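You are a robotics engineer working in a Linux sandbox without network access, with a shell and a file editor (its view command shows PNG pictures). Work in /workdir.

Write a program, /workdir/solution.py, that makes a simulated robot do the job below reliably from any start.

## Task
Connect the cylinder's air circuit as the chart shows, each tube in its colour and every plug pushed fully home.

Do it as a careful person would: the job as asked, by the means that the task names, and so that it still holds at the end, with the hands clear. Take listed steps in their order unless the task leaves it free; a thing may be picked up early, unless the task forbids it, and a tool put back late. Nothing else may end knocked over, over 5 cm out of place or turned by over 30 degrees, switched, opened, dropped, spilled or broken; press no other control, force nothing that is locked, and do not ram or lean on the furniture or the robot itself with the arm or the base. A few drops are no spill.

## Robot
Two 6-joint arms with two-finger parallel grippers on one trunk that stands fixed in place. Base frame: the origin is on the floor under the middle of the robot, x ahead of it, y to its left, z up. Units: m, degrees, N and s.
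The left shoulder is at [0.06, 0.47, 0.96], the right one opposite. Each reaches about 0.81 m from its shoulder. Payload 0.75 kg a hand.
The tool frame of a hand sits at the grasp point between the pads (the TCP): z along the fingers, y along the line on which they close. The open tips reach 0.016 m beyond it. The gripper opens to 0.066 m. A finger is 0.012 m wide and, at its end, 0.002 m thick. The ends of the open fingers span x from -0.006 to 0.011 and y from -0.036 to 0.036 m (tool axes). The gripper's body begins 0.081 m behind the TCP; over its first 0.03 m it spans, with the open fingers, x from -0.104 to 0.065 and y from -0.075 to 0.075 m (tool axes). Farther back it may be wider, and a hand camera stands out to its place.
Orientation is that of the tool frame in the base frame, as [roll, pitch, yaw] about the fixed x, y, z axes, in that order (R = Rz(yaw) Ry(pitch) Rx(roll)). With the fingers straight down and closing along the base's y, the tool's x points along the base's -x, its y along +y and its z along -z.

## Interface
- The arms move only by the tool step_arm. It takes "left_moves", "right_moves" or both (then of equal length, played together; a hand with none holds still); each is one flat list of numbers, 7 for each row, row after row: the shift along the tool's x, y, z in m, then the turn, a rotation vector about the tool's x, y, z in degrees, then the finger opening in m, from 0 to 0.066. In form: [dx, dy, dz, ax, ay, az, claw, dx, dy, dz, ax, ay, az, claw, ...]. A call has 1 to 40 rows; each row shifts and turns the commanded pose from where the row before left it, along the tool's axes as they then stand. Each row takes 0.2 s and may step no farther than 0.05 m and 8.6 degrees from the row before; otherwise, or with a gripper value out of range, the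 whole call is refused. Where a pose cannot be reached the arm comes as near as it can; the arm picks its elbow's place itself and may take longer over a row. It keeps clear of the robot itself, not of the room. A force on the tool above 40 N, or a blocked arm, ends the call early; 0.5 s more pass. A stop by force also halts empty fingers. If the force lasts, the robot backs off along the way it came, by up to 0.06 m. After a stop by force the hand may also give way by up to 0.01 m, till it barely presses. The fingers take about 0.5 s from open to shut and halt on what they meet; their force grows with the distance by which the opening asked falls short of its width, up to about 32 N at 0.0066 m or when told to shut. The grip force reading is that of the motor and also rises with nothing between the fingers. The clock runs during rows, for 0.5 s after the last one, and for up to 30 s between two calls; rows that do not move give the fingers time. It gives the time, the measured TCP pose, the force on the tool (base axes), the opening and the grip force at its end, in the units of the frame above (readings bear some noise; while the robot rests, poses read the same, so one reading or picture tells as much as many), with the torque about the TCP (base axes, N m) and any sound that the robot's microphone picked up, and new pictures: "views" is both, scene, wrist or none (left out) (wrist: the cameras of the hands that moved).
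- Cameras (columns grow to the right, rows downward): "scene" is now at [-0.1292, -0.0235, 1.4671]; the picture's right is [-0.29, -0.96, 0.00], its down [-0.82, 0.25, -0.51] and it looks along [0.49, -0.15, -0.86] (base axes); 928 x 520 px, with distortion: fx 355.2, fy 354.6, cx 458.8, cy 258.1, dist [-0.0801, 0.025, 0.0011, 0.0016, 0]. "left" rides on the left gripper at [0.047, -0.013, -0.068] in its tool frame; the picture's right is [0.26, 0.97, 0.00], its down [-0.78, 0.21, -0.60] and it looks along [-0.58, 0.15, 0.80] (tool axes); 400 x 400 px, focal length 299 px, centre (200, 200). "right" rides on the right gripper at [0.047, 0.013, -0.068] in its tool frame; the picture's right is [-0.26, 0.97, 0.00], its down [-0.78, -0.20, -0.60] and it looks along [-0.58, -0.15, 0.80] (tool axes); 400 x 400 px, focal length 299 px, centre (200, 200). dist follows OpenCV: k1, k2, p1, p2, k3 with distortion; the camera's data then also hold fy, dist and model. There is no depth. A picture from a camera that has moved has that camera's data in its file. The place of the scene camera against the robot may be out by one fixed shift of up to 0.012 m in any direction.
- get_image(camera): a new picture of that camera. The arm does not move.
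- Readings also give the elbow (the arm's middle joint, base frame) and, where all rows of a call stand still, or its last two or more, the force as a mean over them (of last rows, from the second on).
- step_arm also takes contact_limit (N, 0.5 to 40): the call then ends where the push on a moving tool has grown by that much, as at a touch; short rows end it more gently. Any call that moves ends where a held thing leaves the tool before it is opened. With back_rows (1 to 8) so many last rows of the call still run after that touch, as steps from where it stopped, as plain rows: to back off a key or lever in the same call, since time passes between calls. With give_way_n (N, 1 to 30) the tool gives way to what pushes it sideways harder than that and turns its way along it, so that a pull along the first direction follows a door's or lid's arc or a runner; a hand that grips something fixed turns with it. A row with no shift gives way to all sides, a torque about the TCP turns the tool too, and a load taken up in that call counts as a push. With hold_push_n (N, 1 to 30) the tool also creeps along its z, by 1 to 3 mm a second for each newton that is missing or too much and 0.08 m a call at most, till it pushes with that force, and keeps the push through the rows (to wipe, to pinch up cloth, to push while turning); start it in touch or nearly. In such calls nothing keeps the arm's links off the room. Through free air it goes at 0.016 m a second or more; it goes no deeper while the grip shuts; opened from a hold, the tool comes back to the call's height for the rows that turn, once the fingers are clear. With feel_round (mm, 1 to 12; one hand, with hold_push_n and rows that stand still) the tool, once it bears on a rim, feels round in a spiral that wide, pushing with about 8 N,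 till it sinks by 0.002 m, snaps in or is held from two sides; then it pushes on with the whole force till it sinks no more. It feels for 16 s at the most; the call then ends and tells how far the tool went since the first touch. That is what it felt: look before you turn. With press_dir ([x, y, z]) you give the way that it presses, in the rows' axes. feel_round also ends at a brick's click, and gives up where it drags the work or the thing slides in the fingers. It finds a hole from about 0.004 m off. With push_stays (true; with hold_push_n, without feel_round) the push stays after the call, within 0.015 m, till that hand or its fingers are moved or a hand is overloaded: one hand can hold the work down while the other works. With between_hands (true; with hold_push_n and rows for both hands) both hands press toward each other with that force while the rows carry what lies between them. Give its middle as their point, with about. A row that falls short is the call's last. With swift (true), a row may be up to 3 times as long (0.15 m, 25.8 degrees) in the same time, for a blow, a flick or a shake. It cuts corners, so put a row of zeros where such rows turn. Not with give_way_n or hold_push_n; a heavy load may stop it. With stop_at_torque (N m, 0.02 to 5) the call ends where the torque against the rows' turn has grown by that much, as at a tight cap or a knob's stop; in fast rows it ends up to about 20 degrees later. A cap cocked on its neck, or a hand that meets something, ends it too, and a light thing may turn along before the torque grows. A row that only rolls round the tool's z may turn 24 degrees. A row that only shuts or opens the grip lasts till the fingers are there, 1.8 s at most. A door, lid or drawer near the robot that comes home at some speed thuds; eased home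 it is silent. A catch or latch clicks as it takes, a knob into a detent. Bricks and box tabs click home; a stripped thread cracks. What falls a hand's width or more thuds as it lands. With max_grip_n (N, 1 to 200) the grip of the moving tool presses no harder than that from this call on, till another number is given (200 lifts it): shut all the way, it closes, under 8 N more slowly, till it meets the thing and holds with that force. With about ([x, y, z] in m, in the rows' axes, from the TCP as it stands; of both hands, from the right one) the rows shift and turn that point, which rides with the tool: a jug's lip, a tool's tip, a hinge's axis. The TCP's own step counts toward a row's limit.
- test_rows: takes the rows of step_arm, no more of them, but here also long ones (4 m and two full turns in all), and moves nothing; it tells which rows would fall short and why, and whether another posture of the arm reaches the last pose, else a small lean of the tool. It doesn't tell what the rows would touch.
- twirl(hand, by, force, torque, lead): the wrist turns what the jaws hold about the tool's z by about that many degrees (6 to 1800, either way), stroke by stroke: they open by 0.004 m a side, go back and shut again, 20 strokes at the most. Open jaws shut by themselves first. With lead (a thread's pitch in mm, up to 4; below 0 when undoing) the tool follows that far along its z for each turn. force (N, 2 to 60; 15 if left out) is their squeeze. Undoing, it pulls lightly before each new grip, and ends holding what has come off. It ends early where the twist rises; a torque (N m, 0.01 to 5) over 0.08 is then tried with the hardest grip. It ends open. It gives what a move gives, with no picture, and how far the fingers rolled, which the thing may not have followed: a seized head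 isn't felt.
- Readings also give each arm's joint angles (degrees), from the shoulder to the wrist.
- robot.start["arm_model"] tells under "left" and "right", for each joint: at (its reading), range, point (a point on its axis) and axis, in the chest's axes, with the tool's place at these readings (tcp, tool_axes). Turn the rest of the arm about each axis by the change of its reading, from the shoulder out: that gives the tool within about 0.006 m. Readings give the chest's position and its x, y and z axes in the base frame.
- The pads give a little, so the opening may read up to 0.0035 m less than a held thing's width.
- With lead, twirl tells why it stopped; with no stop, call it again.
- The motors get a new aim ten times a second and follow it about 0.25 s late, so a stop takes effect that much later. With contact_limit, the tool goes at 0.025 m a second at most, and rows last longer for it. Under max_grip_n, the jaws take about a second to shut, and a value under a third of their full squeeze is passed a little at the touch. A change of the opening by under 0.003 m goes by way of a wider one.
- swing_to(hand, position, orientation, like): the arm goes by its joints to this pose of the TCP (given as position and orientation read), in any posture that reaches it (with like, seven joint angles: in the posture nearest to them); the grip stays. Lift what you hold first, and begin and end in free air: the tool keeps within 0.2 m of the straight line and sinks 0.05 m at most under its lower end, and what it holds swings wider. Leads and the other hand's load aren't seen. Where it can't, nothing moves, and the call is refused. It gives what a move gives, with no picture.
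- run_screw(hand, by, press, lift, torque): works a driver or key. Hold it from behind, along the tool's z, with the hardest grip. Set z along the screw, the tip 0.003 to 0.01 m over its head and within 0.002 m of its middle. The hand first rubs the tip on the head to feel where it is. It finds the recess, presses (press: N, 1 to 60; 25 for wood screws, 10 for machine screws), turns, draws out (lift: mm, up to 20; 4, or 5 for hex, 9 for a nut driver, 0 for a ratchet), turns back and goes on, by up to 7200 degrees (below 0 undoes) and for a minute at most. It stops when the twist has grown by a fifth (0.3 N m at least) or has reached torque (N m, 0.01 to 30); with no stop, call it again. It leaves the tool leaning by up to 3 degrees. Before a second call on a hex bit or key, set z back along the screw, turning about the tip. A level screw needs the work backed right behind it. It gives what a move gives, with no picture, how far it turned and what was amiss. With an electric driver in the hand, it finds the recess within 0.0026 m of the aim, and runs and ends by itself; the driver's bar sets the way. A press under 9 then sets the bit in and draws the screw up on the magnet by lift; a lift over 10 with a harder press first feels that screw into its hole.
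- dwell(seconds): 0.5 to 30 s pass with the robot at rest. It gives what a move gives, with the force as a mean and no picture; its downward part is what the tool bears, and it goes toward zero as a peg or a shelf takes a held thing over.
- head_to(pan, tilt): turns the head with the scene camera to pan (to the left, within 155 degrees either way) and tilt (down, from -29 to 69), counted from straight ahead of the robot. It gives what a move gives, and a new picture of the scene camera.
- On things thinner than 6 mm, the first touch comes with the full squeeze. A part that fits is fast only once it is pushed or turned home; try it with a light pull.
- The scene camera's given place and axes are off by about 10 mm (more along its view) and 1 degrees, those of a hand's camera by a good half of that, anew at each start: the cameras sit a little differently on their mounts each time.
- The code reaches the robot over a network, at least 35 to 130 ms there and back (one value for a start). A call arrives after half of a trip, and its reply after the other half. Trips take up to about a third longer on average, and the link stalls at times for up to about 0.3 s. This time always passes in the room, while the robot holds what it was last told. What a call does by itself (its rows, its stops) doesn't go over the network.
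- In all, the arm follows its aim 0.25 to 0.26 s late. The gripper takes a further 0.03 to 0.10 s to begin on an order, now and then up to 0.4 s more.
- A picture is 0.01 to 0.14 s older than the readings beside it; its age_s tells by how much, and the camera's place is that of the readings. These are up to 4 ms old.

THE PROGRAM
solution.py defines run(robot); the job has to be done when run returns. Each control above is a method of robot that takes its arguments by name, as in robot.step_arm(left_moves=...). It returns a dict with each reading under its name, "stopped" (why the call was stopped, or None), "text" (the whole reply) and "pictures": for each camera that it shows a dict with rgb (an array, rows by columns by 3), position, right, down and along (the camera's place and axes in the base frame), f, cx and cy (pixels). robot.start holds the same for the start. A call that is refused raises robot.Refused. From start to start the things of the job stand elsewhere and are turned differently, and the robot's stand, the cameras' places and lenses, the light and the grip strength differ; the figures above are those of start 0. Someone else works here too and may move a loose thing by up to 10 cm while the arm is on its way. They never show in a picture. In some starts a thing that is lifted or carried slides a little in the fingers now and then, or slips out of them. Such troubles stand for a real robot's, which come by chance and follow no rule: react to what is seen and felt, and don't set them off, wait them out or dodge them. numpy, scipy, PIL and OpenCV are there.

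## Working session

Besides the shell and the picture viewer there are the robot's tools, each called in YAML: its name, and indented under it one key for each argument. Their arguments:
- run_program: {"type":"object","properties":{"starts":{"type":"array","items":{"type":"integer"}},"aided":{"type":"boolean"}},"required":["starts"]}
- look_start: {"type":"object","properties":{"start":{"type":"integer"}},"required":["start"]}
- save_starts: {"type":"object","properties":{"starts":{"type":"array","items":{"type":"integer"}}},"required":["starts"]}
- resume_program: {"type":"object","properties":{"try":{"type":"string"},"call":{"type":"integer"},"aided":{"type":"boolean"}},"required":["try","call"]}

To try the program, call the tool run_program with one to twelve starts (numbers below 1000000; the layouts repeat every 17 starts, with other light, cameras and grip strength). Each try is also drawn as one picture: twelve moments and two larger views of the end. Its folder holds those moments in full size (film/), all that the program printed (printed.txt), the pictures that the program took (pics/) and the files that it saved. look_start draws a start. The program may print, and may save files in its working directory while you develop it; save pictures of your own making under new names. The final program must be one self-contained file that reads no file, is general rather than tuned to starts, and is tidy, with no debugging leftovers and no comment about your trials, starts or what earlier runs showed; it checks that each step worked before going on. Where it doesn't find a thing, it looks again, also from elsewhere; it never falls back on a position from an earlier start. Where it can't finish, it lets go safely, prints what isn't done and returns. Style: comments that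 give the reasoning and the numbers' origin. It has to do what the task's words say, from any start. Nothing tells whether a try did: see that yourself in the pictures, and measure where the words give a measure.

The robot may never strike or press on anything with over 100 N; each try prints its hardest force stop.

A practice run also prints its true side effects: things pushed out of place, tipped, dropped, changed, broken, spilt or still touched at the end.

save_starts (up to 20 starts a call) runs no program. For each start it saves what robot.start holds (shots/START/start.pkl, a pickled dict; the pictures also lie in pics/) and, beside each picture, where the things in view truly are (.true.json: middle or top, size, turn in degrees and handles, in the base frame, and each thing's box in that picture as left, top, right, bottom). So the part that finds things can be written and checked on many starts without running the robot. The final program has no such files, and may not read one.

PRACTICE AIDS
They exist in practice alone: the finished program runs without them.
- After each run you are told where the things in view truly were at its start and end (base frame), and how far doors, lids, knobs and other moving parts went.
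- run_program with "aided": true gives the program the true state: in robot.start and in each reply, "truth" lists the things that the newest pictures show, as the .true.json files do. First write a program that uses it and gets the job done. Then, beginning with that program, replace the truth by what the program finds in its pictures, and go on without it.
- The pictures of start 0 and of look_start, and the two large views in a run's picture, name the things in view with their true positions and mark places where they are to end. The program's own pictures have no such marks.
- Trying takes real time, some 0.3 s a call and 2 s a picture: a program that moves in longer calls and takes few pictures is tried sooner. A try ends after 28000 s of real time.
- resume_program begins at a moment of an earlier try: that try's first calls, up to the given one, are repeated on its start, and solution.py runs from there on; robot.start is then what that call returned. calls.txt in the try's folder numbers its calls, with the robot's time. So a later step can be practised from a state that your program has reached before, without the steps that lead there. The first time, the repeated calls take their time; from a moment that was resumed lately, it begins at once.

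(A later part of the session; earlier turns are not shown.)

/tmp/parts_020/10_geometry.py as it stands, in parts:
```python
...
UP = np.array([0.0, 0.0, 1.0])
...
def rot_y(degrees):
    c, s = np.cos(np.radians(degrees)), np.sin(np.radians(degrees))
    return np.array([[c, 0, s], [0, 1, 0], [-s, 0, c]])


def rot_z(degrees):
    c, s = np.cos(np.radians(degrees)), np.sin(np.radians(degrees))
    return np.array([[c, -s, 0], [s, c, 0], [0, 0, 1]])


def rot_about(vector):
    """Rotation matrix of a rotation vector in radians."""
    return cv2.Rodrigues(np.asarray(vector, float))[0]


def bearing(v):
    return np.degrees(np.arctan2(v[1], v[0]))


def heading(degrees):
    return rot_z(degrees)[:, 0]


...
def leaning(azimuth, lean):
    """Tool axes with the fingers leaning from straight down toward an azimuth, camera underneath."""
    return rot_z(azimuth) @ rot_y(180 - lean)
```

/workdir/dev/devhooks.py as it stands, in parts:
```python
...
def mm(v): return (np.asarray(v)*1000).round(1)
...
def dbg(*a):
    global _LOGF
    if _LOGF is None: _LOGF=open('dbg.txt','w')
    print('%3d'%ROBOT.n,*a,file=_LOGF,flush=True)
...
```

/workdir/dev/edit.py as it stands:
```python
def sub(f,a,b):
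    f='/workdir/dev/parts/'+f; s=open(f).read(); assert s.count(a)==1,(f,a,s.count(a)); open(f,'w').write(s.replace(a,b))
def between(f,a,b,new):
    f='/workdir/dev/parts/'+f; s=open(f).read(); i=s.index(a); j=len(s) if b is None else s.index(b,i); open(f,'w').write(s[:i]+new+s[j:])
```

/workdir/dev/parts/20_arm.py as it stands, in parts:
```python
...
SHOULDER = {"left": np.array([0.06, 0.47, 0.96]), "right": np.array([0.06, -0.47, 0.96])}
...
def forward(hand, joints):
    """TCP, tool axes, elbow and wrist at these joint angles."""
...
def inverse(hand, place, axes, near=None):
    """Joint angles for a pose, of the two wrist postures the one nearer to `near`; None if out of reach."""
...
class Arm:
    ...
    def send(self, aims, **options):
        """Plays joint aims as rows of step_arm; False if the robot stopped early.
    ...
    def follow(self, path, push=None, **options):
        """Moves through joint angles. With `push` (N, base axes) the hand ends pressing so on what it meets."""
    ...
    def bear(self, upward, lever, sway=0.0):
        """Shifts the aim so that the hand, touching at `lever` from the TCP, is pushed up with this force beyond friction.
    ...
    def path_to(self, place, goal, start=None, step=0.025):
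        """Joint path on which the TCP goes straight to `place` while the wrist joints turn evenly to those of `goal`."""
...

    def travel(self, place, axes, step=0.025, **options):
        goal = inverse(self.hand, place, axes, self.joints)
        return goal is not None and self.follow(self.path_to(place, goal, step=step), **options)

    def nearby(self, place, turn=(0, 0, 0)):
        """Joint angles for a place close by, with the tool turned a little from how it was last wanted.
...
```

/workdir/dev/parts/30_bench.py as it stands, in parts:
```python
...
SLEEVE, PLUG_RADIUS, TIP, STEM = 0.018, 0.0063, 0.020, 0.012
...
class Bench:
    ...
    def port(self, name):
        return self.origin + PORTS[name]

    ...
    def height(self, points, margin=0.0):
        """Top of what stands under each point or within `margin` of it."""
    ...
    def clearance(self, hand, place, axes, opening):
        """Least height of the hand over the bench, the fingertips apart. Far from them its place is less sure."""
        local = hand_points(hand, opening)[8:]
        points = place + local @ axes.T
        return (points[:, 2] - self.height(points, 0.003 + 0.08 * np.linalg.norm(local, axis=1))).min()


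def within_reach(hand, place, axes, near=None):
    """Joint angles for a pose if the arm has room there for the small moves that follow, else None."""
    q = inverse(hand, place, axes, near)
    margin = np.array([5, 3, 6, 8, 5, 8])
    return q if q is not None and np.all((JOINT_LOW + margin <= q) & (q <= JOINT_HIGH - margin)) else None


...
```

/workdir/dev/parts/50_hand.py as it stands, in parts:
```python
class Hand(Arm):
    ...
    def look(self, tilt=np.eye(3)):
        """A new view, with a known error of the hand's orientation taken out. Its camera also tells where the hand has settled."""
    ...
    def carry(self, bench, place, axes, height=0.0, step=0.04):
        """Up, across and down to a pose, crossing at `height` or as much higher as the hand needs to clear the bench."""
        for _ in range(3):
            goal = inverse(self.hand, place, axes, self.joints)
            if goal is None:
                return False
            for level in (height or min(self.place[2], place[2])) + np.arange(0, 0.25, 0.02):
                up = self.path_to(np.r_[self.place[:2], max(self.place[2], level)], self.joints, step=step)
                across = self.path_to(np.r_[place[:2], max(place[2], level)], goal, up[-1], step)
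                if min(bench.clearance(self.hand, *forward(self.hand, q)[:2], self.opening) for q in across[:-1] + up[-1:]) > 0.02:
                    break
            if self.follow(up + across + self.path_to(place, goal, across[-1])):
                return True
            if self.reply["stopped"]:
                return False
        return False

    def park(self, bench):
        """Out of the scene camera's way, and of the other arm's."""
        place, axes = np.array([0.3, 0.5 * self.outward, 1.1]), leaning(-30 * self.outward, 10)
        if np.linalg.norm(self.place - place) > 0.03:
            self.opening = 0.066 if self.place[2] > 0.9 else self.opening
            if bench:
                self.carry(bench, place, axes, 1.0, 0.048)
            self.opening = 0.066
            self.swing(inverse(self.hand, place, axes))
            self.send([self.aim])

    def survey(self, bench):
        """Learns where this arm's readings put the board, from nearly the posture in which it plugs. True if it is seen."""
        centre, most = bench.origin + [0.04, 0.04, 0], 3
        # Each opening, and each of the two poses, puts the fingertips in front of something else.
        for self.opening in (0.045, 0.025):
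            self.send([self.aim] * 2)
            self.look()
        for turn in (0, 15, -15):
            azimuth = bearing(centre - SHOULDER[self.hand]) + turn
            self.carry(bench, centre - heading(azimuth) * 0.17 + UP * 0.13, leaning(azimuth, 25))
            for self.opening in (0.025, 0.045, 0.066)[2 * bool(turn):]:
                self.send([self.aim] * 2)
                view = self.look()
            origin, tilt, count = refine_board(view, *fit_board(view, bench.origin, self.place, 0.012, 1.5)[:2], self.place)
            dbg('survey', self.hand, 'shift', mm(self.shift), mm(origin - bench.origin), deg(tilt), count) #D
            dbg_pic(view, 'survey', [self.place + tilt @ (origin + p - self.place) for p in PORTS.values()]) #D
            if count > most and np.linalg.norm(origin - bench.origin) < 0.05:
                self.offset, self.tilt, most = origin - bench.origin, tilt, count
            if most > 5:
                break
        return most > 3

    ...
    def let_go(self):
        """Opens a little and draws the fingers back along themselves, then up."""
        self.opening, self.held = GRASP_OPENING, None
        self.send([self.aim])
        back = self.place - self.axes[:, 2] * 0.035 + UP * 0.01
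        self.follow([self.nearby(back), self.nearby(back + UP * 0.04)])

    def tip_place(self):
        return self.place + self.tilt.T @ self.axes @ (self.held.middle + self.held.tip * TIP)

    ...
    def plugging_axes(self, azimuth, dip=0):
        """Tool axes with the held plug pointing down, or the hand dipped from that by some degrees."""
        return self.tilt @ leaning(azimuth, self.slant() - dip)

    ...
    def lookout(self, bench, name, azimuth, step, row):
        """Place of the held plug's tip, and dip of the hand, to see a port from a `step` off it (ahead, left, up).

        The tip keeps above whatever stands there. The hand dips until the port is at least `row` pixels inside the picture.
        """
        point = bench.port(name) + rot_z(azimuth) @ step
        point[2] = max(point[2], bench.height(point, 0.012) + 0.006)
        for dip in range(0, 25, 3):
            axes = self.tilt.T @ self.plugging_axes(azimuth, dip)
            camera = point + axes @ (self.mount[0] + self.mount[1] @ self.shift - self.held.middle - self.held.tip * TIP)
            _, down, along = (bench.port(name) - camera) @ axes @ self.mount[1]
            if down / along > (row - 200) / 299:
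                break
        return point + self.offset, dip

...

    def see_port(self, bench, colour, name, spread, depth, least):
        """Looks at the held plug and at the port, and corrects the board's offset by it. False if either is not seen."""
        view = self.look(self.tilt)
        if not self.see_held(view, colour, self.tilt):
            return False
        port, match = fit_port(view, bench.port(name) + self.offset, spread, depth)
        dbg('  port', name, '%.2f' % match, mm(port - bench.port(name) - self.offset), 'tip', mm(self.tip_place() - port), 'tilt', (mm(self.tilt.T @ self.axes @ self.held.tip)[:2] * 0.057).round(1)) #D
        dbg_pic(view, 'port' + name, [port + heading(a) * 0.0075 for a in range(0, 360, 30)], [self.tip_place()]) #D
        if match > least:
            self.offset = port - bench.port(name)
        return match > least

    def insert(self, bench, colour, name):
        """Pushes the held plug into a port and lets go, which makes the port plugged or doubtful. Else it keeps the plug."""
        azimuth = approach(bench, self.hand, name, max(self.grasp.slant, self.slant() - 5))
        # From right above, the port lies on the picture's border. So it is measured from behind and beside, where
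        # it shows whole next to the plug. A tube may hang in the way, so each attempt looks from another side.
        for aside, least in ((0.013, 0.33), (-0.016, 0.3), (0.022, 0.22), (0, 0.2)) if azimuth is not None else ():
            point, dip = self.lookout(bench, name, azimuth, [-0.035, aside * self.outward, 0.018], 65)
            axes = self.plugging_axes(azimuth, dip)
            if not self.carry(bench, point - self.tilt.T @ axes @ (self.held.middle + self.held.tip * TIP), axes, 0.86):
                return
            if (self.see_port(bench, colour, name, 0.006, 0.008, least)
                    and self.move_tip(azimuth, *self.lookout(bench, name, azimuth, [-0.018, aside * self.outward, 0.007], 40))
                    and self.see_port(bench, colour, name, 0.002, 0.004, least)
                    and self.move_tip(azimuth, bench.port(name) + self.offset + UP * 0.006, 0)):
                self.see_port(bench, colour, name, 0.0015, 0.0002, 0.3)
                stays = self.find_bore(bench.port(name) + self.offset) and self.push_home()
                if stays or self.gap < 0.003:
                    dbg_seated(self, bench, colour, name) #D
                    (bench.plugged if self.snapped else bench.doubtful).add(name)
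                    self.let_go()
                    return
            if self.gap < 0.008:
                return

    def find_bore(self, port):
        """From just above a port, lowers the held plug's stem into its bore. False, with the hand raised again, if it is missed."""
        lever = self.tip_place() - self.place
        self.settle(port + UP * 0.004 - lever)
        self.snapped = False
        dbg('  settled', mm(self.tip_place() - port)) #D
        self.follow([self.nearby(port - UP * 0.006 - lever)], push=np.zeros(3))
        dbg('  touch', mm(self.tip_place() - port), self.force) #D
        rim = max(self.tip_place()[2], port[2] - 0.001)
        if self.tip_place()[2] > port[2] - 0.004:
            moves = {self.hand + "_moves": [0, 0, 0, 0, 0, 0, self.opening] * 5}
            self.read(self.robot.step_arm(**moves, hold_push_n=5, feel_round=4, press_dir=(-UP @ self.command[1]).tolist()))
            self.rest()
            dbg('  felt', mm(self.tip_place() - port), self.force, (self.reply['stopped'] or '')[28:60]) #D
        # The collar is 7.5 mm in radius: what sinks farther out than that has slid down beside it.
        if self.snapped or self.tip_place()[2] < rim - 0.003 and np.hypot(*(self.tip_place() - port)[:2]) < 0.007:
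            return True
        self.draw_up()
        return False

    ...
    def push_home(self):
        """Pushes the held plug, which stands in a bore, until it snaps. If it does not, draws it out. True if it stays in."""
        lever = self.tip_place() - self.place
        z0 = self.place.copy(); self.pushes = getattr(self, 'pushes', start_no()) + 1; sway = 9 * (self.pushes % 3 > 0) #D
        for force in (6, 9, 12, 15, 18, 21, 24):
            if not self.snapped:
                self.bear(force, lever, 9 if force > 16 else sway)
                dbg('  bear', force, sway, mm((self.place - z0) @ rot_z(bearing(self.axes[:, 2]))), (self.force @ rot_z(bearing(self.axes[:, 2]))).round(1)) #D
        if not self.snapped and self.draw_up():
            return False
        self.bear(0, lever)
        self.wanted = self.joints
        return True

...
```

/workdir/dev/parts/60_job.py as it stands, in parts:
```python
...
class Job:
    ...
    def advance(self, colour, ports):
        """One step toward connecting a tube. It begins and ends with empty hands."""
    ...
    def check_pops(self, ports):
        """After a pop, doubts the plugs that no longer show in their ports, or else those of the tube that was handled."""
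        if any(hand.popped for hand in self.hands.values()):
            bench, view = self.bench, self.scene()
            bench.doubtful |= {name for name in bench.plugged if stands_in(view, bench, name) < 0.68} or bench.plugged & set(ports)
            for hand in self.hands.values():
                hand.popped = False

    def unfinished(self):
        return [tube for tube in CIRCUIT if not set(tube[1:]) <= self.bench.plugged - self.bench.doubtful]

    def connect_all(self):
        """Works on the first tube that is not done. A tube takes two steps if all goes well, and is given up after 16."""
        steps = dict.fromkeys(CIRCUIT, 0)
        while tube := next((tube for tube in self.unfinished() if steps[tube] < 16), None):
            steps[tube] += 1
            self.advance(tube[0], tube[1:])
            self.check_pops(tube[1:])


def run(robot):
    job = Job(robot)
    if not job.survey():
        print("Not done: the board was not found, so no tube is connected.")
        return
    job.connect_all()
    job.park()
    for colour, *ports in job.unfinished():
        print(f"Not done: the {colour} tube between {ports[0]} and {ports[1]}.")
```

```bash
cd /workdir/runs; ls | tail -12; grep -h "out of reach" 02*/dbg.txt | cut -c1-400 | head -20; cat /workdir/dev/pushes.py; cat /workdir/dev/names.py
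```

```text
017_start7
018_start7
019_start0
019_start7
020_start0
020_start7
021_start0
022_start0
022_start13
022_start15
022_start16
022_start3
169    left hand out of reach, approached as far as the arm can: row 5 (row 5: the arm can't take that pose from this posture; short by 0.0 m and 0.0 degrees)
 73    right hand out of reach, approached as far as the arm can: row 4 (row 4: the arm can't take that pose from this posture; short by 0.006 m and 3.0 degrees)
157    right hand out of reach, approached as far as the arm can: row 1 (row 1: the arm can't take that pose from this posture; short by 0.002 m and 6.0 degrees)
245    right hand out of reach, approached as far as the arm can: row 8 (row 8: the arm can't take that pose from this posture; short by 0.018 m and 3.0 degrees)
123    left hand out of reach, approached as far as the arm can: row 9 (row 9: the arm can't take that pose from this posture; short by 0.004 m and 1.0 degrees)
124    left hand out of reach, approached as far as the arm can: row 2 (row 2: the arm can't take that pose from this posture; short by 0.017 m and 2.0 degrees)
import sys,re,glob
for d in sorted(sum((glob.glob('/workdir/runs/%s_start*'%a) for a in sys.argv[1:]),[])):
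    cur=None
    def out():
        global cur
        if cur: print(d.split('/')[-1][4:],cur)
        cur=None
    held=port=''
    for l in open(d+'/dbg.txt'):
        w=l.replace('[',' ').replace(']',' ').split()
        if w[1]=='held': held='sl%s'%w[w.index('slant')+1]
        if w[1]=='port': port=w[2]
        if w[1]=='RECHECK': out(); cur='%s RECHECK %s'%(w[0],w[2])
        if w[1]=='settled': out(); cur='%s %s %s'%(w[0],port,held)
        if cur:
            if w[1]=='touch': cur+=' t%s'%w[4]
            if w[1]=='felt': cur+=' f(%.0f,%s)'%((float(w[2])**2+float(w[3])**2)**.5,w[4])
            if w[1]=='bear': cur+=' %s%s:%s'%(w[2],'~' if w[3]!='0' else '',w[6])
            if w[1]=='pull': cur+=' p%s:%s'%(w[2],w[3])
            if w[1]=='heard:': cur+=' '+w[2].upper()
            if w[1]=='!!': cur+=' STOP'
            if w[1]=='MOVE': out()
    out()
import ast,builtins
src=open('/workdir/solution.py').read(); t=ast.parse(src)
names={n.id for n in ast.walk(t) if isinstance(n,ast.Name) and isinstance(n.ctx,ast.Load)}
defs={n.id for n in ast.walk(t) if isinstance(n,ast.Name) and isinstance(n.ctx,ast.Store)}|{n.name for n in ast.walk(t) if isinstance(n,(ast.FunctionDef,ast.ClassDef))}|{a.arg for n in ast.walk(t) if isinstance(n,ast.arguments) for a in n.args+[n.vararg,n.kwarg] if a}|{(a.asname or a.name) for n in ast.walk(t) if isinstance(n,(ast.Import,ast.ImportFrom)) for a in n.names}|{n.name for n in ast.walk(t) if isinstance(n,ast.ExceptHandler)}
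attrs={n.attr for n in ast.walk(t) if isinstance(n,ast.Attribute)}
top={n.name for n in ast.walk(t) if isinstance(n,(ast.FunctionDef,ast.ClassDef))}|{x.id for n in t.body if isinstance(n,ast.Assign) for g in n.targets for x in ast.walk(g) if isinstance(x,ast.Name)}
print('undefined',names-defs-set(dir(builtins)),'unused',top-names-attrs)
```

```bash
cd /workdir/dev; cp -r parts /tmp/parts_022; cat > /tmp/e.py <<'EOF'
import sys; sys.path.insert(0,'/workdir/dev')
from edit import *
sub('20_arm.py','''    def travel(self, place, axes, step=0.025, **options):
        goal = inverse(self.hand, place, axes, self.joints)
        return goal is not None and self.follow(self.path_to(place, goal, step=step), **options)
''','''    def pursue(self, plan):
        """Follows the path that `plan` gives. Where the wrist passes through straight the robot may break off; then it plans anew."""
        for _ in range(3):
            path = plan()
            if path and self.follow(path):
                return True
            if not path or self.reply["stopped"]:
                break
        return False

    def travel(self, place, axes, step=0.025):
        def plan():
            goal = inverse(self.hand, place, axes, self.joints)
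            return None if goal is None else self.path_to(place, goal, step=step)

        return self.pursue(plan)
''')
between('50_hand.py','        for _ in range(3):\n            goal = inverse','    def park(','''        def plan():
            goal = inverse(self.hand, place, axes, self.joints)
            if goal is None:
                return None
            for level in (height or min(self.place[2], place[2])) + np.arange(0, 0.25, 0.02):
                up = self.path_to(np.r_[self.place[:2], max(self.place[2], level)], self.joints, step=step)
                across = self.path_to(np.r_[place[:2], max(place[2], level)], goal, up[-1], step)
                if min(bench.clearance(self.hand, *forward(self.hand, q)[:2], self.opening) for q in across[:-1] + up[-1:]) > 0.02:
                    break
            return up + across + self.path_to(place, goal, across[-1])

        return self.pursue(plan)

''')
between('50_hand.py','        The tip keeps above whatever stands there.','    def see_port','''        The tip keeps above whatever stands there. As far as the arm allows, the hand dips until the port is
        `row` pixels inside the picture.
        """
        point = bench.port(name) + rot_z(azimuth) @ step
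        point[2] = max(point[2], bench.height(point, 0.012) + 0.006)
        chosen = 0
        for dip in range(0, 19, 3):
            axes = self.tilt.T @ self.plugging_axes(azimuth, dip)
            place = point - axes @ (self.held.middle + self.held.tip * TIP)
            if within_reach(self.hand, place + self.offset, self.tilt @ axes) is None:
                break
            chosen, camera = dip, place + axes @ (self.mount[0] + self.mount[1] @ self.shift)
            _, down, along = (bench.port(name) - camera) @ axes @ self.mount[1]
            if down / along > (row - 200) / 299:
                break
        return point + self.offset, chosen

    def move_tip(self, azimuth, target, dip):
        """Brings the held plug's tip to a place close by, pointing straight down but for the hand's dip."""
        def plan():
            turn = np.cross(self.tilt.T @ self.axes @ self.held.tip, rot_z(azimuth) @ rot_y(dip) @ -UP)
            return [self.nearby(target - rot_about(turn) @ (self.tip_place() - self.place), turn)]

        return self.pursue(plan)

''')
sub('50_hand.py','0.018], 65)','0.018], 50)')
sub('50_hand.py','0.007], 40))','0.007], 32))')
sub('50_hand.py','''        # The collar is 7.5 mm in radius: what sinks farther out than that has slid down beside it.
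        if self.snapped or self.tip_place()[2] < rim - 0.003 and np.hypot(*(self.tip_place() - port)[:2]) < 0.007:''','''        # Collar and stem are 7.5 and 3 mm in radius: what sinks much farther out than that has slid down beside the port.
        if self.snapped or self.tip_place()[2] < rim - 0.003 and np.hypot(*(self.tip_place() - port)[:2]) < 0.012:''')
between('50_hand.py',"        z0 = self.place.copy(); self.pushes","        if not self.snapped and self.draw_up","""        z0 = self.place.copy() #D
        # The latch takes about 10 N. A plug that needs more is bound by a side force, which swaying frees.
        for force, sway in ((9, 0), (12, 0), (12, 9), (15, 9), (18, 9), (21, 9), (24, 9)):
            if not self.snapped:
                self.bear(force, lever, sway)
                dbg('  bear', force, sway, mm((self.place - z0) @ rot_z(bearing(self.axes[:, 2]))), (self.force @ rot_z(bearing(self.axes[:, 2]))).round(1)) #D
""")
between('50_hand.py','        # Each opening, and each of the two poses','            origin, tilt, count','''        self.study_fingers((0.045, 0.025))
        for turn in (0, 15, -15):
            azimuth = bearing(centre - SHOULDER[self.hand]) + turn
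            self.carry(bench, centre - heading(azimuth) * 0.17 + UP * 0.13, leaning(azimuth, 25))
            view = self.study_fingers((0.066,) if turn else (0.025, 0.045, 0.066))
''')
sub('50_hand.py','    def survey(self, bench):','''    def study_fingers(self, openings):
        """Looks at the empty fingers at each of these openings, which puts them in front of different things. Gives the last view."""
        for opening in openings:
            self.opening = opening
            self.send([self.aim] * 2)
            view = self.look()
        return view

    def survey(self, bench):''')
between('60_job.py','            steps[tube] += 1',None,'''            steps[tube] += 1
            try:
                self.advance(tube[0], tube[1:])
                self.check_pops(tube[1:])
            except Exception as error:
                import traceback; dbg('!! EXC', traceback.format_exc()) #D
                print("A step broke off:", error)
                self.withdraw()

    def withdraw(self):
        for hand in self.hands.values():
            if hand.held:
                hand.let_go()
        self.park()


def run(robot):
    job = Job(robot)
    if not any(job.survey() for _ in range(2)):
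        job.withdraw()
        print("Not done: the board was not found, so no tube is connected.")
        return
    job.connect_all()
    job.withdraw()
    for colour, *ports in job.unfinished():
        print(f"Not done: the {colour} tube between {ports[0]} and {ports[1]}.")
''')
EOF
python3 /tmp/e.py && ./build.sh && python3 names.py && ./build.sh dev
```

```text
undefined set() unused {'run'}
```

run_program:
  starts: [3,15,16,103,104,106,107,108,109,110,111,112]

```text
start 3: the program ran to its end; ended at 945 s after 504 calls; force stops 7, the hardest at 68 N; side effects: none; picture: runs/023_start3/film.png
truly, at the start (base frame, m): blue air tube middle [0.389, 0.521, 0.744]; blue tube plug middle [0.353, 0.415, 0.746], turned -5.0 degrees; blue tube plug middle [0.405, 0.41, 0.746], turned -5.0 degrees; blue air tube middle [0.609, -0.223, 0.743]; blue tube plug middle [0.548, -0.128, 0.746], turned 20.0 degrees; blue tube plug middle [0.597, -0.111, 0.746], turned 20.0 degrees; yellow air tube middle [0.438, -0.229, 0.743]; yellow tube plug middle [0.362, -0.147, 0.746], turned 29.0 degrees; yellow tube plug middle [0.407, -0.121, 0.746], turned 29.0 degrees; red air tube middle [0.601, 0.501, 0.743]; red tube plug middle [0.551, 0.4, 0.746], turned -13.0 degrees; red tube plug middle [0.602, 0.388, 0.746], turned -13.0 degrees; red air tube middle [0.406, 0.452, 0.743]; red tube plug middle [0.373, 0.344, 0.746], turned -4.0 degrees; red tube plug middle [0.425, 0.341, 0.746], turned -4.0 degrees; circuit chart middle [0.758, 0.162, 0.873], turned -85.0 degrees
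truly, at the end (base frame, m): blue air tube middle [0.478, 0.254, 0.799]; blue tube plug middle [0.481, 0.22, 0.799], turned 166.0 degrees; blue tube plug middle [0.396, 0.24, 0.799], turned -18.0 degrees; blue air tube middle [0.438, 0.074, 0.833]; blue tube plug middle [0.405, 0.012, 0.799], turned 79.0 degrees; blue tube plug middle [0.396, 0.19, 0.799], turned 48.0 degrees; yellow air tube middle [0.448, 0.157, 0.807]; yellow tube plug middle [0.481, 0.178, 0.799], turned 153.0 degrees; yellow tube plug middle [0.431, 0.076, 0.799], turned -104.0 degrees; red air tube middle [0.533, 0.101, 0.812]; red tube plug middle [0.571, 0.145, 0.799], turned 164.0 degrees; red tube plug middle [0.457, 0.034, 0.799], turned 149.0 degrees; red air tube middle [0.518, 0.016, 0.806]; red tube plug middle [0.571, 0.025, 0.799], turned 171.0 degrees; red tube plug middle [0.457, -0.012, 0.799], turned 80.0 degrees

start 15: the program ran to its end; ended at 1395 s after 722 calls; force stops 1, the hardest at 44 N; side effects: none; picture: runs/023_start15/film.png
truly, at the start (base frame, m): blue air tube middle [0.339, 0.264, 0.743]; blue tube plug middle [0.28, 0.169, 0.746], turned -19.0 degrees; blue tube plug middle [0.329, 0.152, 0.746], turned -19.0 degrees; blue air tube middle [0.592, -0.423, 0.743]; blue tube plug middle [0.525, -0.333, 0.746], turned 23.0 degrees; blue tube plug middle [0.573, -0.313, 0.746], turned 23.0 degrees; yellow air tube middle [0.385, -0.431, 0.743]; yellow tube plug middle [0.328, -0.334, 0.746], turned 17.0 degrees; yellow tube plug middle [0.378, -0.319, 0.746], turned 17.0 degrees; red air tube middle [0.511, 0.304, 0.743]; red tube plug middle [0.49, 0.194, 0.746], turned 3.0 degrees; red tube plug middle [0.542, 0.196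, 0.746], turned 3.0 degrees; red air tube middle [0.421, 0.3, 0.743]; red tube plug middle [0.387, 0.194, 0.746], turned -5.0 degrees; red tube plug middle [0.439, 0.189, 0.746], turned -5.0 degrees; circuit chart middle [0.694, 0.007, 0.873], turned -84.0 degrees
truly, at the end (base frame, m): blue air tube middle [0.43, 0.064, 0.801]; blue tube plug middle [0.431, 0.02, 0.799], turned 150.0 degrees; blue tube plug middle [0.346, 0.04, 0.799], turned -134.0 degrees; blue air tube middle [0.382, -0.121, 0.825]; blue tube plug middle [0.355, -0.188, 0.799], turned 83.0 degrees; blue tube plug middle [0.346, -0.01, 0.799], turned 56.0 degrees; yellow air tube middle [0.438, -0.107, 0.831]; yellow tube plug middle [0.381, -0.124, 0.8], turned 70.0 degrees; yellow tube plug middle [0.431, -0.022, 0.799], turned -62.0 degrees; red air tube middle [0.468, -0.121, 0.788]; red tube plug middle [0.521, -0.055, 0.799], turned 176.0 degrees; red tube plug middle [0.356, -0.158, 0.787], turned -165.0 degrees; red air tube middle [0.463, -0.206, 0.794]; red tube plug middle [0.521, -0.175, 0.799], turned -60.0 degrees; red tube plug middle [0.407, -0.212, 0.799], turned 82.0 degrees
Not done: the red tube between C and M4.

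start 16: the program ran to its end; ended at 3007 s after 1488 calls; force stops 1, the hardest at 40 N; side effects: none; picture: runs/023_start16/film.png
truly, at the start (base frame, m): blue air tube middle [0.339, 0.461, 0.743]; blue tube plug middle [0.299, 0.357, 0.746], turned -8.0 degrees; blue tube plug middle [0.35, 0.35, 0.746], turned -8.0 degrees; blue air tube middle [0.521, -0.221, 0.743]; blue tube plug middle [0.505, -0.109, 0.746], turned -5.0 degrees; blue tube plug middle [0.557, -0.114, 0.746], turned -5.0 degrees; yellow air tube middle [0.41, -0.214, 0.743]; yellow tube plug middle [0.353, -0.117, 0.746], turned 17.0 degrees; yellow tube plug middle [0.403, -0.102, 0.746], turned 17.0 degrees; red air tube middle [0.534, 0.514, 0.743]; red tube plug middle [0.487, 0.412, 0.746], turned -12.0 degrees; red tube plug middle [0.538, 0.402, 0.746], turned -12.0 degrees; red air tube middle [0.412, 0.514, 0.743]; red tube plug middle [0.39, 0.404, 0.746], turned 2.0 degrees; red tube plug middle [0.442, 0.406, 0.746], turned 2.0 degrees; circuit chart middle [0.71, 0.207, 0.873], turned -83.0 degrees
truly, at the end (base frame, m): blue air tube middle [0.29, 0.062, 0.765]; blue tube plug middle [0.27, -0.015, 0.755], turned -17.0 degrees; blue tube plug middle [0.228, 0.118, 0.747], turned 157.0 degrees; blue air tube middle [0.368, 0.099, 0.817]; blue tube plug middle [0.346, 0.19, 0.799], turned -170.0 degrees; blue tube plug middle [0.355, 0.012, 0.799], turned -79.0 degrees; yellow air tube middle [0.41, 0.082, 0.826]; yellow tube plug middle [0.381, 0.076, 0.799], turned 82.0 degrees; yellow tube plug middle [0.431, 0.178, 0.799], turned 90.0 degrees; red air tube middle [0.493, -0.005, 0.797]; red tube plug middle [0.521, 0.025, 0.799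], turned 135.0 degrees; red tube plug middle [0.407, -0.011, 0.799], turned 35.0 degrees; red air tube middle [0.484, 0.353, 0.752]; red tube plug middle [0.472, 0.363, 0.748], turned -138.0 degrees; red tube plug middle [0.423, 0.352, 0.748], turned 153.0 degrees
Not done: the red tube between C and M4.
Not done: the blue tube between P1 and A.

start 103: the program ran to its end; ended at 728 s after 389 calls; force stops 0; side effects: none; picture: runs/023_start103/film.png
truly, at the start (base frame, m): blue air tube middle [0.417, 0.315, 0.743]; blue tube plug middle [0.346, 0.229, 0.746], turned -26.0 degrees; blue tube plug middle [0.392, 0.206, 0.746], turned -26.0 degrees; blue air tube middle [0.665, -0.395, 0.743]; blue tube plug middle [0.656, -0.283, 0.746], turned -9.0 degrees; blue tube plug middle [0.707, -0.291, 0.746], turned -9.0 degrees; yellow air tube middle [0.574, -0.368, 0.743]; yellow tube plug middle [0.494, -0.289, 0.746], turned 32.0 degrees; yellow tube plug middle [0.538, -0.262, 0.746], turned 32.0 degrees; red air tube middle [0.662, 0.316, 0.743]; red tube plug middle [0.605, 0.22, 0.746], turned -17.0 degrees; red tube plug middle [0.655, 0.204, 0.746], turned -17.0 degrees; red air tube middle [0.511, 0.36, 0.743]; red tube plug middle [0.497, 0.249, 0.746], turned 6.0 degrees; red tube plug middle [0.549, 0.255, 0.746], turned 6.0 degrees
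truly, at the end (base frame, m): blue air tube middle [0.524, 0.117, 0.799]; blue tube plug middle [0.531, 0.07, 0.799], turned 171.0 degrees; blue tube plug middle [0.446, 0.09, 0.799], turned -134.0 degrees; blue air tube middle [0.486, -0.074, 0.832]; blue tube plug middle [0.455, -0.138, 0.799], turned 58.0 degrees; blue tube plug middle [0.446, 0.039, 0.799], turned 39.0 degrees; yellow air tube middle [0.516, -0.079, 0.833]; yellow tube plug middle [0.481, -0.074, 0.799], turned 77.0 degrees; yellow tube plug middle [0.531, 0.028, 0.799], turned 38.0 degrees; red air tube middle [0.598, -0.061, 0.82]; red tube plug middle [0.621, -0.005, 0.799], turned 157.0 degrees; red tube plug middle [0.507, -0.116, 0.799], turned 144.0 degrees; red air tube middle [0.564, -0.146, 0.799]; red tube plug middle [0.507, -0.162, 0.799], turned -96.0 degrees; red tube plug middle [0.621, -0.125, 0.799], turned 50.0 degrees

start 104: the program ran to its end; ended at 773 s after 429 calls; force stops 0; side effects: none; picture: runs/023_start104/film.png
truly, at the start (base frame, m): blue air tube middle [0.313, 0.398, 0.743]; blue tube plug middle [0.313, 0.287, 0.746], turned 14.0 degrees; blue tube plug middle [0.364, 0.299, 0.746], turned 14.0 degrees; blue air tube middle [0.692, -0.287, 0.743]; blue tube plug middle [0.621, -0.2, 0.746], turned 26.0 degrees; blue tube plug middle [0.667, -0.177, 0.746], turned 26.0 degrees; yellow air tube middle [0.439, -0.347, 0.743]; yellow tube plug middle [0.455, -0.236, 0.746], turned -22.0 degrees; yellow tube plug middle [0.504, -0.256, 0.746], turned -22.0 degrees; red air tube middle [0.584, 0.408, 0.743]; red tube plug middle [0.557, 0.299, 0.746], turned -1.0 degrees; red tube plug middle [0.609, 0.299, 0.746], turned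 -1.0 degrees; red air tube middle [0.496, 0.364, 0.743]; red tube plug middle [0.459, 0.258, 0.746], turned -6.0 degrees; red tube plug middle [0.51, 0.252, 0.746], turned -6.0 degrees; circuit chart middle [0.768, 0.081, 0.873], turned -96.0 degrees
truly, at the end (base frame, m): blue air tube middle [0.457, 0.169, 0.796]; blue tube plug middle [0.481, 0.12, 0.799], turned 169.0 degrees; blue tube plug middle [0.396, 0.14, 0.799], turned -138.0 degrees; blue air tube middle [0.443, -0.028, 0.837]; blue tube plug middle [0.405, -0.088, 0.799], turned 65.0 degrees; blue tube plug middle [0.396, 0.09, 0.799], turned 42.0 degrees; yellow air tube middle [0.475, -0.004, 0.831]; yellow tube plug middle [0.431, -0.024, 0.799], turned 67.0 degrees; yellow tube plug middle [0.481, 0.078, 0.799], turned 35.0 degrees; red air tube middle [0.533, -0.008, 0.805]; red tube plug middle [0.571, 0.045, 0.799], turned 150.0 degrees; red tube plug middle [0.457, -0.066, 0.799], turned 161.0 degrees; red air tube middle [0.503, -0.1, 0.803]; red tube plug middle [0.457, -0.111, 0.799], turned -68.0 degrees; red tube plug middle [0.571, -0.074, 0.799], turned 87.0 degrees

start 106: the program ran to its end; ended at 745 s after 414 calls; force stops 1, the hardest at 46 N; side effects: none; picture: runs/023_start106/film.png
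truly, at the start (base frame, m): blue air tube middle [0.35, 0.413, 0.743]; blue tube plug middle [0.284, 0.323, 0.746], turned -23.0 degrees; blue tube plug middle [0.332, 0.303, 0.746], turned -23.0 degrees; blue air tube middle [0.639, -0.286, 0.743]; blue tube plug middle [0.614, -0.177, 0.746], turned -1.0 degrees; blue tube plug middle [0.666, -0.177, 0.746], turned -1.0 degrees; yellow air tube middle [0.49, -0.309, 0.743]; yellow tube plug middle [0.431, -0.214, 0.746], turned 18.0 degrees; yellow tube plug middle [0.48, -0.197, 0.746], turned 18.0 degrees; red air tube middle [0.547, 0.444, 0.743]; red tube plug middle [0.536, 0.332, 0.746], turned 8.0 degrees; red tube plug middle [0.588, 0.34, 0.746], turned 8.0 degrees; red air tube middle [0.469, 0.426, 0.743]; red tube plug middle [0.429, 0.321, 0.746], turned -7.0 degrees; red tube plug middle [0.481, 0.314, 0.746], turned -7.0 degrees
truly, at the end (base frame, m): blue air tube middle [0.472, 0.219, 0.798]; blue tube plug middle [0.481, 0.17, 0.799], turned 174.0 degrees; blue tube plug middle [0.396, 0.19, 0.799], turned -128.0 degrees; blue air tube middle [0.435, 0.025, 0.825]; blue tube plug middle [0.405, -0.037, 0.799], turned 96.0 degrees; blue tube plug middle [0.396, 0.14, 0.799], turned 47.0 degrees; yellow air tube middle [0.51, 0.064, 0.811]; yellow tube plug middle [0.481, 0.128, 0.799], turned 72.0 degrees; yellow tube plug middle [0.431, 0.026, 0.799], turned 87.0 degrees; red air tube middle [0.496, 0.057, 0.803]; red tube plug middle [0.571, 0.095, 0.799], turned -171.0 degrees; red tube plug middle [0.457, -0.015, 0.799], turned 145.0 degrees; red air tube middle [0.499, -0.052, 0.798]; red tube plug middle [0.457, -0.062, 0.799], turned -59.0 degrees; red tube plug middle [0.571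, -0.025, 0.799], turned 50.0 degrees

start 107: the program ran to its end; ended at 759 s after 421 calls; force stops 0; side effects: none; picture: runs/023_start107/film.png
truly, at the start (base frame, m): blue air tube middle [0.325, 0.364, 0.743]; blue tube plug middle [0.291, 0.257, 0.746], turned -4.0 degrees; blue tube plug middle [0.343, 0.254, 0.746], turned -4.0 degrees; blue air tube middle [0.504, -0.334, 0.743]; blue tube plug middle [0.504, -0.222, 0.746], turned -13.0 degrees; blue tube plug middle [0.554, -0.234, 0.746], turned -13.0 degrees; yellow air tube middle [0.337, -0.356, 0.743]; yellow tube plug middle [0.35, -0.245, 0.746], turned -20.0 degrees; yellow tube plug middle [0.398, -0.263, 0.746], turned -20.0 degrees; red air tube middle [0.615, 0.349, 0.743]; red tube plug middle [0.568, 0.247, 0.746], turned -11.0 degrees; red tube plug middle [0.619, 0.237, 0.746], turned -11.0 degrees; red air tube middle [0.425, 0.384, 0.743]; red tube plug middle [0.417, 0.272, 0.746], turned 10.0 degrees; red tube plug middle [0.469, 0.28, 0.746], turned 10.0 degrees; circuit chart middle [0.695, -0.018, 0.873], turned -94.0 degrees
truly, at the end (base frame, m): blue air tube middle [0.429, 0.16, 0.804]; blue tube plug middle [0.431, 0.12, 0.799], turned 133.0 degrees; blue tube plug middle [0.346, 0.14, 0.799], turned -156.0 degrees; blue air tube middle [0.38, -0.024, 0.826]; blue tube plug middle [0.355, -0.088, 0.799], turned 100.0 degrees; blue tube plug middle [0.346, 0.09, 0.799], turned 44.0 degrees; yellow air tube middle [0.414, -0.003, 0.819]; yellow tube plug middle [0.381, -0.024, 0.799], turned 98.0 degrees; yellow tube plug middle [0.431, 0.078, 0.799], turned 19.0 degrees; red air tube middle [0.478, -0.018, 0.805]; red tube plug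 middle [0.521, 0.045, 0.799], turned -177.0 degrees; red tube plug middle [0.407, -0.066, 0.799], turned 170.0 degrees; red air tube middle [0.447, -0.113, 0.797]; red tube plug middle [0.407, -0.112, 0.799], turned -113.0 degrees; red tube plug middle [0.521, -0.075, 0.799], turned 110.0 degrees

start 108: the program ran to its end; ended at 817 s after 464 calls; force stops 0; side effects: none; picture: runs/023_start108/film.png
truly, at the start (base frame, m): blue air tube middle [0.346, 0.346, 0.744]; blue tube plug middle [0.295, 0.247, 0.746], turned -15.0 degrees; blue tube plug middle [0.346, 0.233, 0.747], turned -11.0 degrees; blue air tube middle [0.53, -0.425, 0.743]; blue tube plug middle [0.488, -0.321, 0.746], turned 8.0 degrees; blue tube plug middle [0.54, -0.313, 0.746], turned 8.0 degrees; yellow air tube middle [0.39, -0.395, 0.743]; yellow tube plug middle [0.387, -0.283, 0.746], turned -12.0 degrees; yellow tube plug middle [0.438, -0.294, 0.746], turned -12.0 degrees; red air tube middle [0.481, 0.316, 0.743]; red tube plug middle [0.526, 0.213, 0.746], turned 36.0 degrees; red tube plug middle [0.567, 0.244, 0.746], turned 36.0 degrees; red air tube middle [0.387, 0.314, 0.744]; red tube plug middle [0.427, 0.206, 0.746], turned 29.0 degrees; red tube plug middle [0.466, 0.238, 0.746], turned 31.0 degrees; circuit chart middle [0.734, -0.16, 0.873], turned -88.0 degrees
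truly, at the end (base frame, m): blue air tube middle [0.417, 0.109, 0.795]; blue tube plug middle [0.431, 0.07, 0.799], turned 144.0 degrees; blue tube plug middle [0.345, 0.09, 0.799], turned -35.0 degrees; blue air tube middle [0.374, -0.074, 0.829]; blue tube plug middle [0.355, -0.138, 0.799], turned 91.0 degrees; blue tube plug middle [0.346, 0.04, 0.799], turned 48.0 degrees; yellow air tube middle [0.43, -0.031, 0.827]; yellow tube plug middle [0.381, -0.074, 0.799], turned 96.0 degrees; yellow tube plug middle [0.431, 0.028, 0.799], turned 39.0 degrees; red air tube middle [0.472, -0.024, 0.802]; red tube plug middle [0.407, -0.116, 0.799], turned 163.0 degrees; red tube plug middle [0.521, -0.005, 0.799], turned 178.0 degrees; red air tube middle [0.466, -0.097, 0.809]; red tube plug middle [0.407, -0.162, 0.799], turned -62.0 degrees; red tube plug middle [0.521, -0.125, 0.799], turned 115.0 degrees

start 109: the program ran to its end; ended at 697 s after 400 calls; force stops 1, the hardest at 40 N; side effects: none; picture: runs/023_start109/film.png
truly, at the start (base frame, m): blue air tube middle [0.328, 0.333, 0.744]; blue tube plug middle [0.272, 0.236, 0.746], turned -13.0 degrees; blue tube plug middle [0.322, 0.222, 0.746], turned -18.0 degrees; blue air tube middle [0.464, -0.399, 0.743]; blue tube plug middle [0.494, -0.291, 0.746], turned -29.0 degrees; blue tube plug middle [0.539, -0.316, 0.746], turned -29.0 degrees; yellow air tube middle [0.352, -0.393, 0.743]; yellow tube plug middle [0.339, -0.282, 0.746], turned -7.0 degrees; yellow tube plug middle [0.391, -0.288, 0.746], turned -7.0 degrees; red air tube middle [0.569, 0.32, 0.743]; red tube plug middle [0.502, 0.23, 0.746], turned -24.0 degrees; red tube plug middle [0.55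, 0.21, 0.746], turned -24.0 degrees; red air tube middle [0.341, 0.345, 0.745]; red tube plug middle [0.369, 0.236, 0.747], turned 21.0 degrees; red tube plug middle [0.415, 0.261, 0.746], turned 28.0 degrees; circuit chart middle [0.727, 0.046, 0.873], turned -87.0 degrees
truly, at the end (base frame, m): blue air tube middle [0.43, 0.111, 0.802]; blue tube plug middle [0.431, 0.071, 0.799], turned 175.0 degrees; blue tube plug middle [0.346, 0.09, 0.799], turned -155.0 degrees; blue air tube middle [0.359, -0.078, 0.81]; blue tube plug middle [0.346, 0.04, 0.799], turned 154.0 degrees; blue tube plug middle [0.355, -0.138, 0.799], turned 80.0 degrees; yellow air tube middle [0.441, -0.014, 0.802]; yellow tube plug middle [0.381, -0.073, 0.799], turned 94.0 degrees; yellow tube plug middle [0.431, 0.028, 0.799], turned 26.0 degrees; red air tube middle [0.477, -0.064, 0.804]; red tube plug middle [0.521, -0.005, 0.799], turned -179.0 degrees; red tube plug middle [0.407, -0.116, 0.799], turned 150.0 degrees; red air tube middle [0.459, -0.128, 0.798]; red tube plug middle [0.407, -0.162, 0.8], turned -108.0 degrees; red tube plug middle [0.521, -0.125, 0.799], turned 100.0 degrees

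start 110: the program ran to its end; ended at 1777 s after 946 calls; force stops 0; side effects: none; picture: runs/023_start110/film.png
truly, at the start (base frame, m): blue air tube middle [0.341, 0.418, 0.743]; blue tube plug middle [0.303, 0.312, 0.746], turned -6.0 degrees; blue tube plug middle [0.355, 0.307, 0.746], turned -6.0 degrees; blue air tube middle [0.458, -0.356, 0.743]; blue tube plug middle [0.474, -0.245, 0.746], turned -22.0 degrees; blue tube plug middle [0.522, -0.264, 0.746], turned -22.0 degrees; yellow air tube middle [0.376, -0.33, 0.743]; yellow tube plug middle [0.346, -0.222, 0.746], turned 2.0 degrees; yellow tube plug middle [0.398, -0.22, 0.746], turned 2.0 degrees; red air tube middle [0.615, 0.333, 0.743]; red tube plug middle [0.555, 0.242, 0.746], turned -24.0 degrees; red tube plug middle [0.603, 0.221, 0.746], turned -24.0 degrees; red air tube middle [0.476, 0.375, 0.743]; red tube plug middle [0.425, 0.275, 0.746], turned -14.0 degrees; red tube plug middle [0.475, 0.263, 0.746], turned -14.0 degrees
truly, at the end (base frame, m): blue air tube middle [0.402, 0.166, 0.796]; blue tube plug middle [0.431, 0.12, 0.8], turned 172.0 degrees; blue tube plug middle [0.346, 0.14, 0.799], turned -153.0 degrees; blue air tube middle [0.394, -0.023, 0.823]; blue tube plug middle [0.355, -0.088, 0.799], turned 70.0 degrees; blue tube plug middle [0.346, 0.09, 0.799], turned -39.0 degrees; yellow air tube middle [0.408, -0.005, 0.818]; yellow tube plug middle [0.381, -0.024, 0.799], turned 83.0 degrees; yellow tube plug middle [0.431, 0.078, 0.799], turned 11.0 degrees; red air tube middle [0.446, -0.013, 0.808]; red tube plug middle [0.521, 0.045, 0.799], turned 34.0 degrees; red tube plug middle [0.407, -0.066, 0.799], turned -46.0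 degrees; red air tube middle [0.451, -0.088, 0.803]; red tube plug middle [0.407, -0.112, 0.8], turned -4.0 degrees; red tube plug middle [0.521, -0.075, 0.799], turned 86.0 degrees

start 111: the program ran to its end; ended at 877 s after 454 calls; force stops 0; side effects: none; picture: runs/023_start111/film.png
truly, at the start (base frame, m): blue air tube middle [0.275, 0.32, 0.743]; blue tube plug middle [0.243, 0.213, 0.746], turned -3.0 degrees; blue tube plug middle [0.295, 0.21, 0.746], turned -3.0 degrees; blue air tube middle [0.544, -0.396, 0.743]; blue tube plug middle [0.515, -0.287, 0.746], turned 2.0 degrees; blue tube plug middle [0.567, -0.286, 0.746], turned 2.0 degrees; yellow air tube middle [0.4, -0.36, 0.743]; yellow tube plug middle [0.369, -0.253, 0.746], turned 2.0 degrees; yellow tube plug middle [0.421, -0.251, 0.746], turned 2.0 degrees; red air tube middle [0.601, 0.324, 0.743]; red tube plug middle [0.543, 0.228, 0.746], turned -18.0 degrees; red tube plug middle [0.592, 0.212, 0.746], turned -18.0 degrees; red air tube middle [0.432, 0.355, 0.743]; red tube plug middle [0.417, 0.244, 0.746], turned 6.0 degrees; red tube plug middle [0.469, 0.249, 0.746], turned 6.0 degrees
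truly, at the end (base frame, m): blue air tube middle [0.441, 0.143, 0.775]; blue tube plug middle [0.299, 0.158, 0.747], turned 94.0 degrees; blue tube plug middle [0.431, 0.07, 0.799], turned 145.0 degrees; blue air tube middle [0.393, -0.073, 0.828]; blue tube plug middle [0.355, -0.138, 0.799], turned 94.0 degrees; blue tube plug middle [0.347, 0.04, 0.799], turned 45.0 degrees; yellow air tube middle [0.456, -0.03, 0.815]; yellow tube plug middle [0.431, 0.028, 0.799], turned 144.0 degrees; yellow tube plug middle [0.381, -0.074, 0.8], turned 97.0 degrees; red air tube middle [0.479, -0.046, 0.805]; red tube plug middle [0.521, -0.005, 0.799], turned 149.0 degrees; red tube plug middle [0.407, -0.116, 0.799], turned 144.0 degrees; red air tube middle [0.456, -0.146, 0.797]; red tube plug middle [0.407, -0.162, 0.799], turned -91.0 degrees; red tube plug middle [0.521, -0.125, 0.799], turned 89.0 degrees
Not done: the blue tube between P1 and A.

start 112: the program ran to its end; ended at 1045 s after 571 calls; force stops 0; side effects: none; picture: runs/023_start112/film.png
truly, at the start (base frame, m): blue air tube middle [0.463, 0.429, 0.743]; blue tube plug middle [0.394, 0.341, 0.746], turned -25.0 degrees; blue tube plug middle [0.441, 0.319, 0.746], turned -25.0 degrees; blue air tube middle [0.61, -0.325, 0.743]; blue tube plug middle [0.582, -0.216, 0.746], turned 1.0 degrees; blue tube plug middle [0.634, -0.215, 0.746], turned 1.0 degrees; yellow air tube middle [0.503, -0.306, 0.743]; yellow tube plug middle [0.457, -0.204, 0.746], turned 11.0 degrees; yellow tube plug middle [0.508, -0.195, 0.746], turned 11.0 degrees; red air tube middle [0.703, 0.443, 0.743]; red tube plug middle [0.632, 0.356, 0.746], turned -26.0 degrees; red tube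 plug middle [0.678, 0.333, 0.746], turned -26.0 degrees; red air tube middle [0.547, 0.441, 0.743]; red tube plug middle [0.521, 0.332, 0.746], turned 0.0 degrees; red tube plug middle [0.573, 0.332, 0.746], turned 0.0 degrees
truly, at the end (base frame, m): blue air tube middle [0.445, 0.025, 0.811]; blue tube plug middle [0.446, 0.14, 0.799], turned 134.0 degrees; blue tube plug middle [0.455, -0.038, 0.799], turned -55.0 degrees; blue air tube middle [0.475, 0.207, 0.806]; blue tube plug middle [0.446, 0.19, 0.799], turned -53.0 degrees; blue tube plug middle [0.531, 0.17, 0.799], turned -168.0 degrees; yellow air tube middle [0.525, 0.13, 0.818]; yellow tube plug middle [0.531, 0.128, 0.799], turned 174.0 degrees; yellow tube plug middle [0.481, 0.026, 0.799], turned 127.0 degrees; red air tube middle [0.594, 0.046, 0.815]; red tube plug middle [0.621, 0.095, 0.799], turned 165.0 degrees; red tube plug middle [0.507, -0.016, 0.799], turned 158.0 degrees; red air tube middle [0.575, -0.082, 0.791]; red tube plug middle [0.621, -0.025, 0.799], turned 112.0 degrees; red tube plug middle [0.507, -0.062, 0.799], turned -37.0 degrees
```

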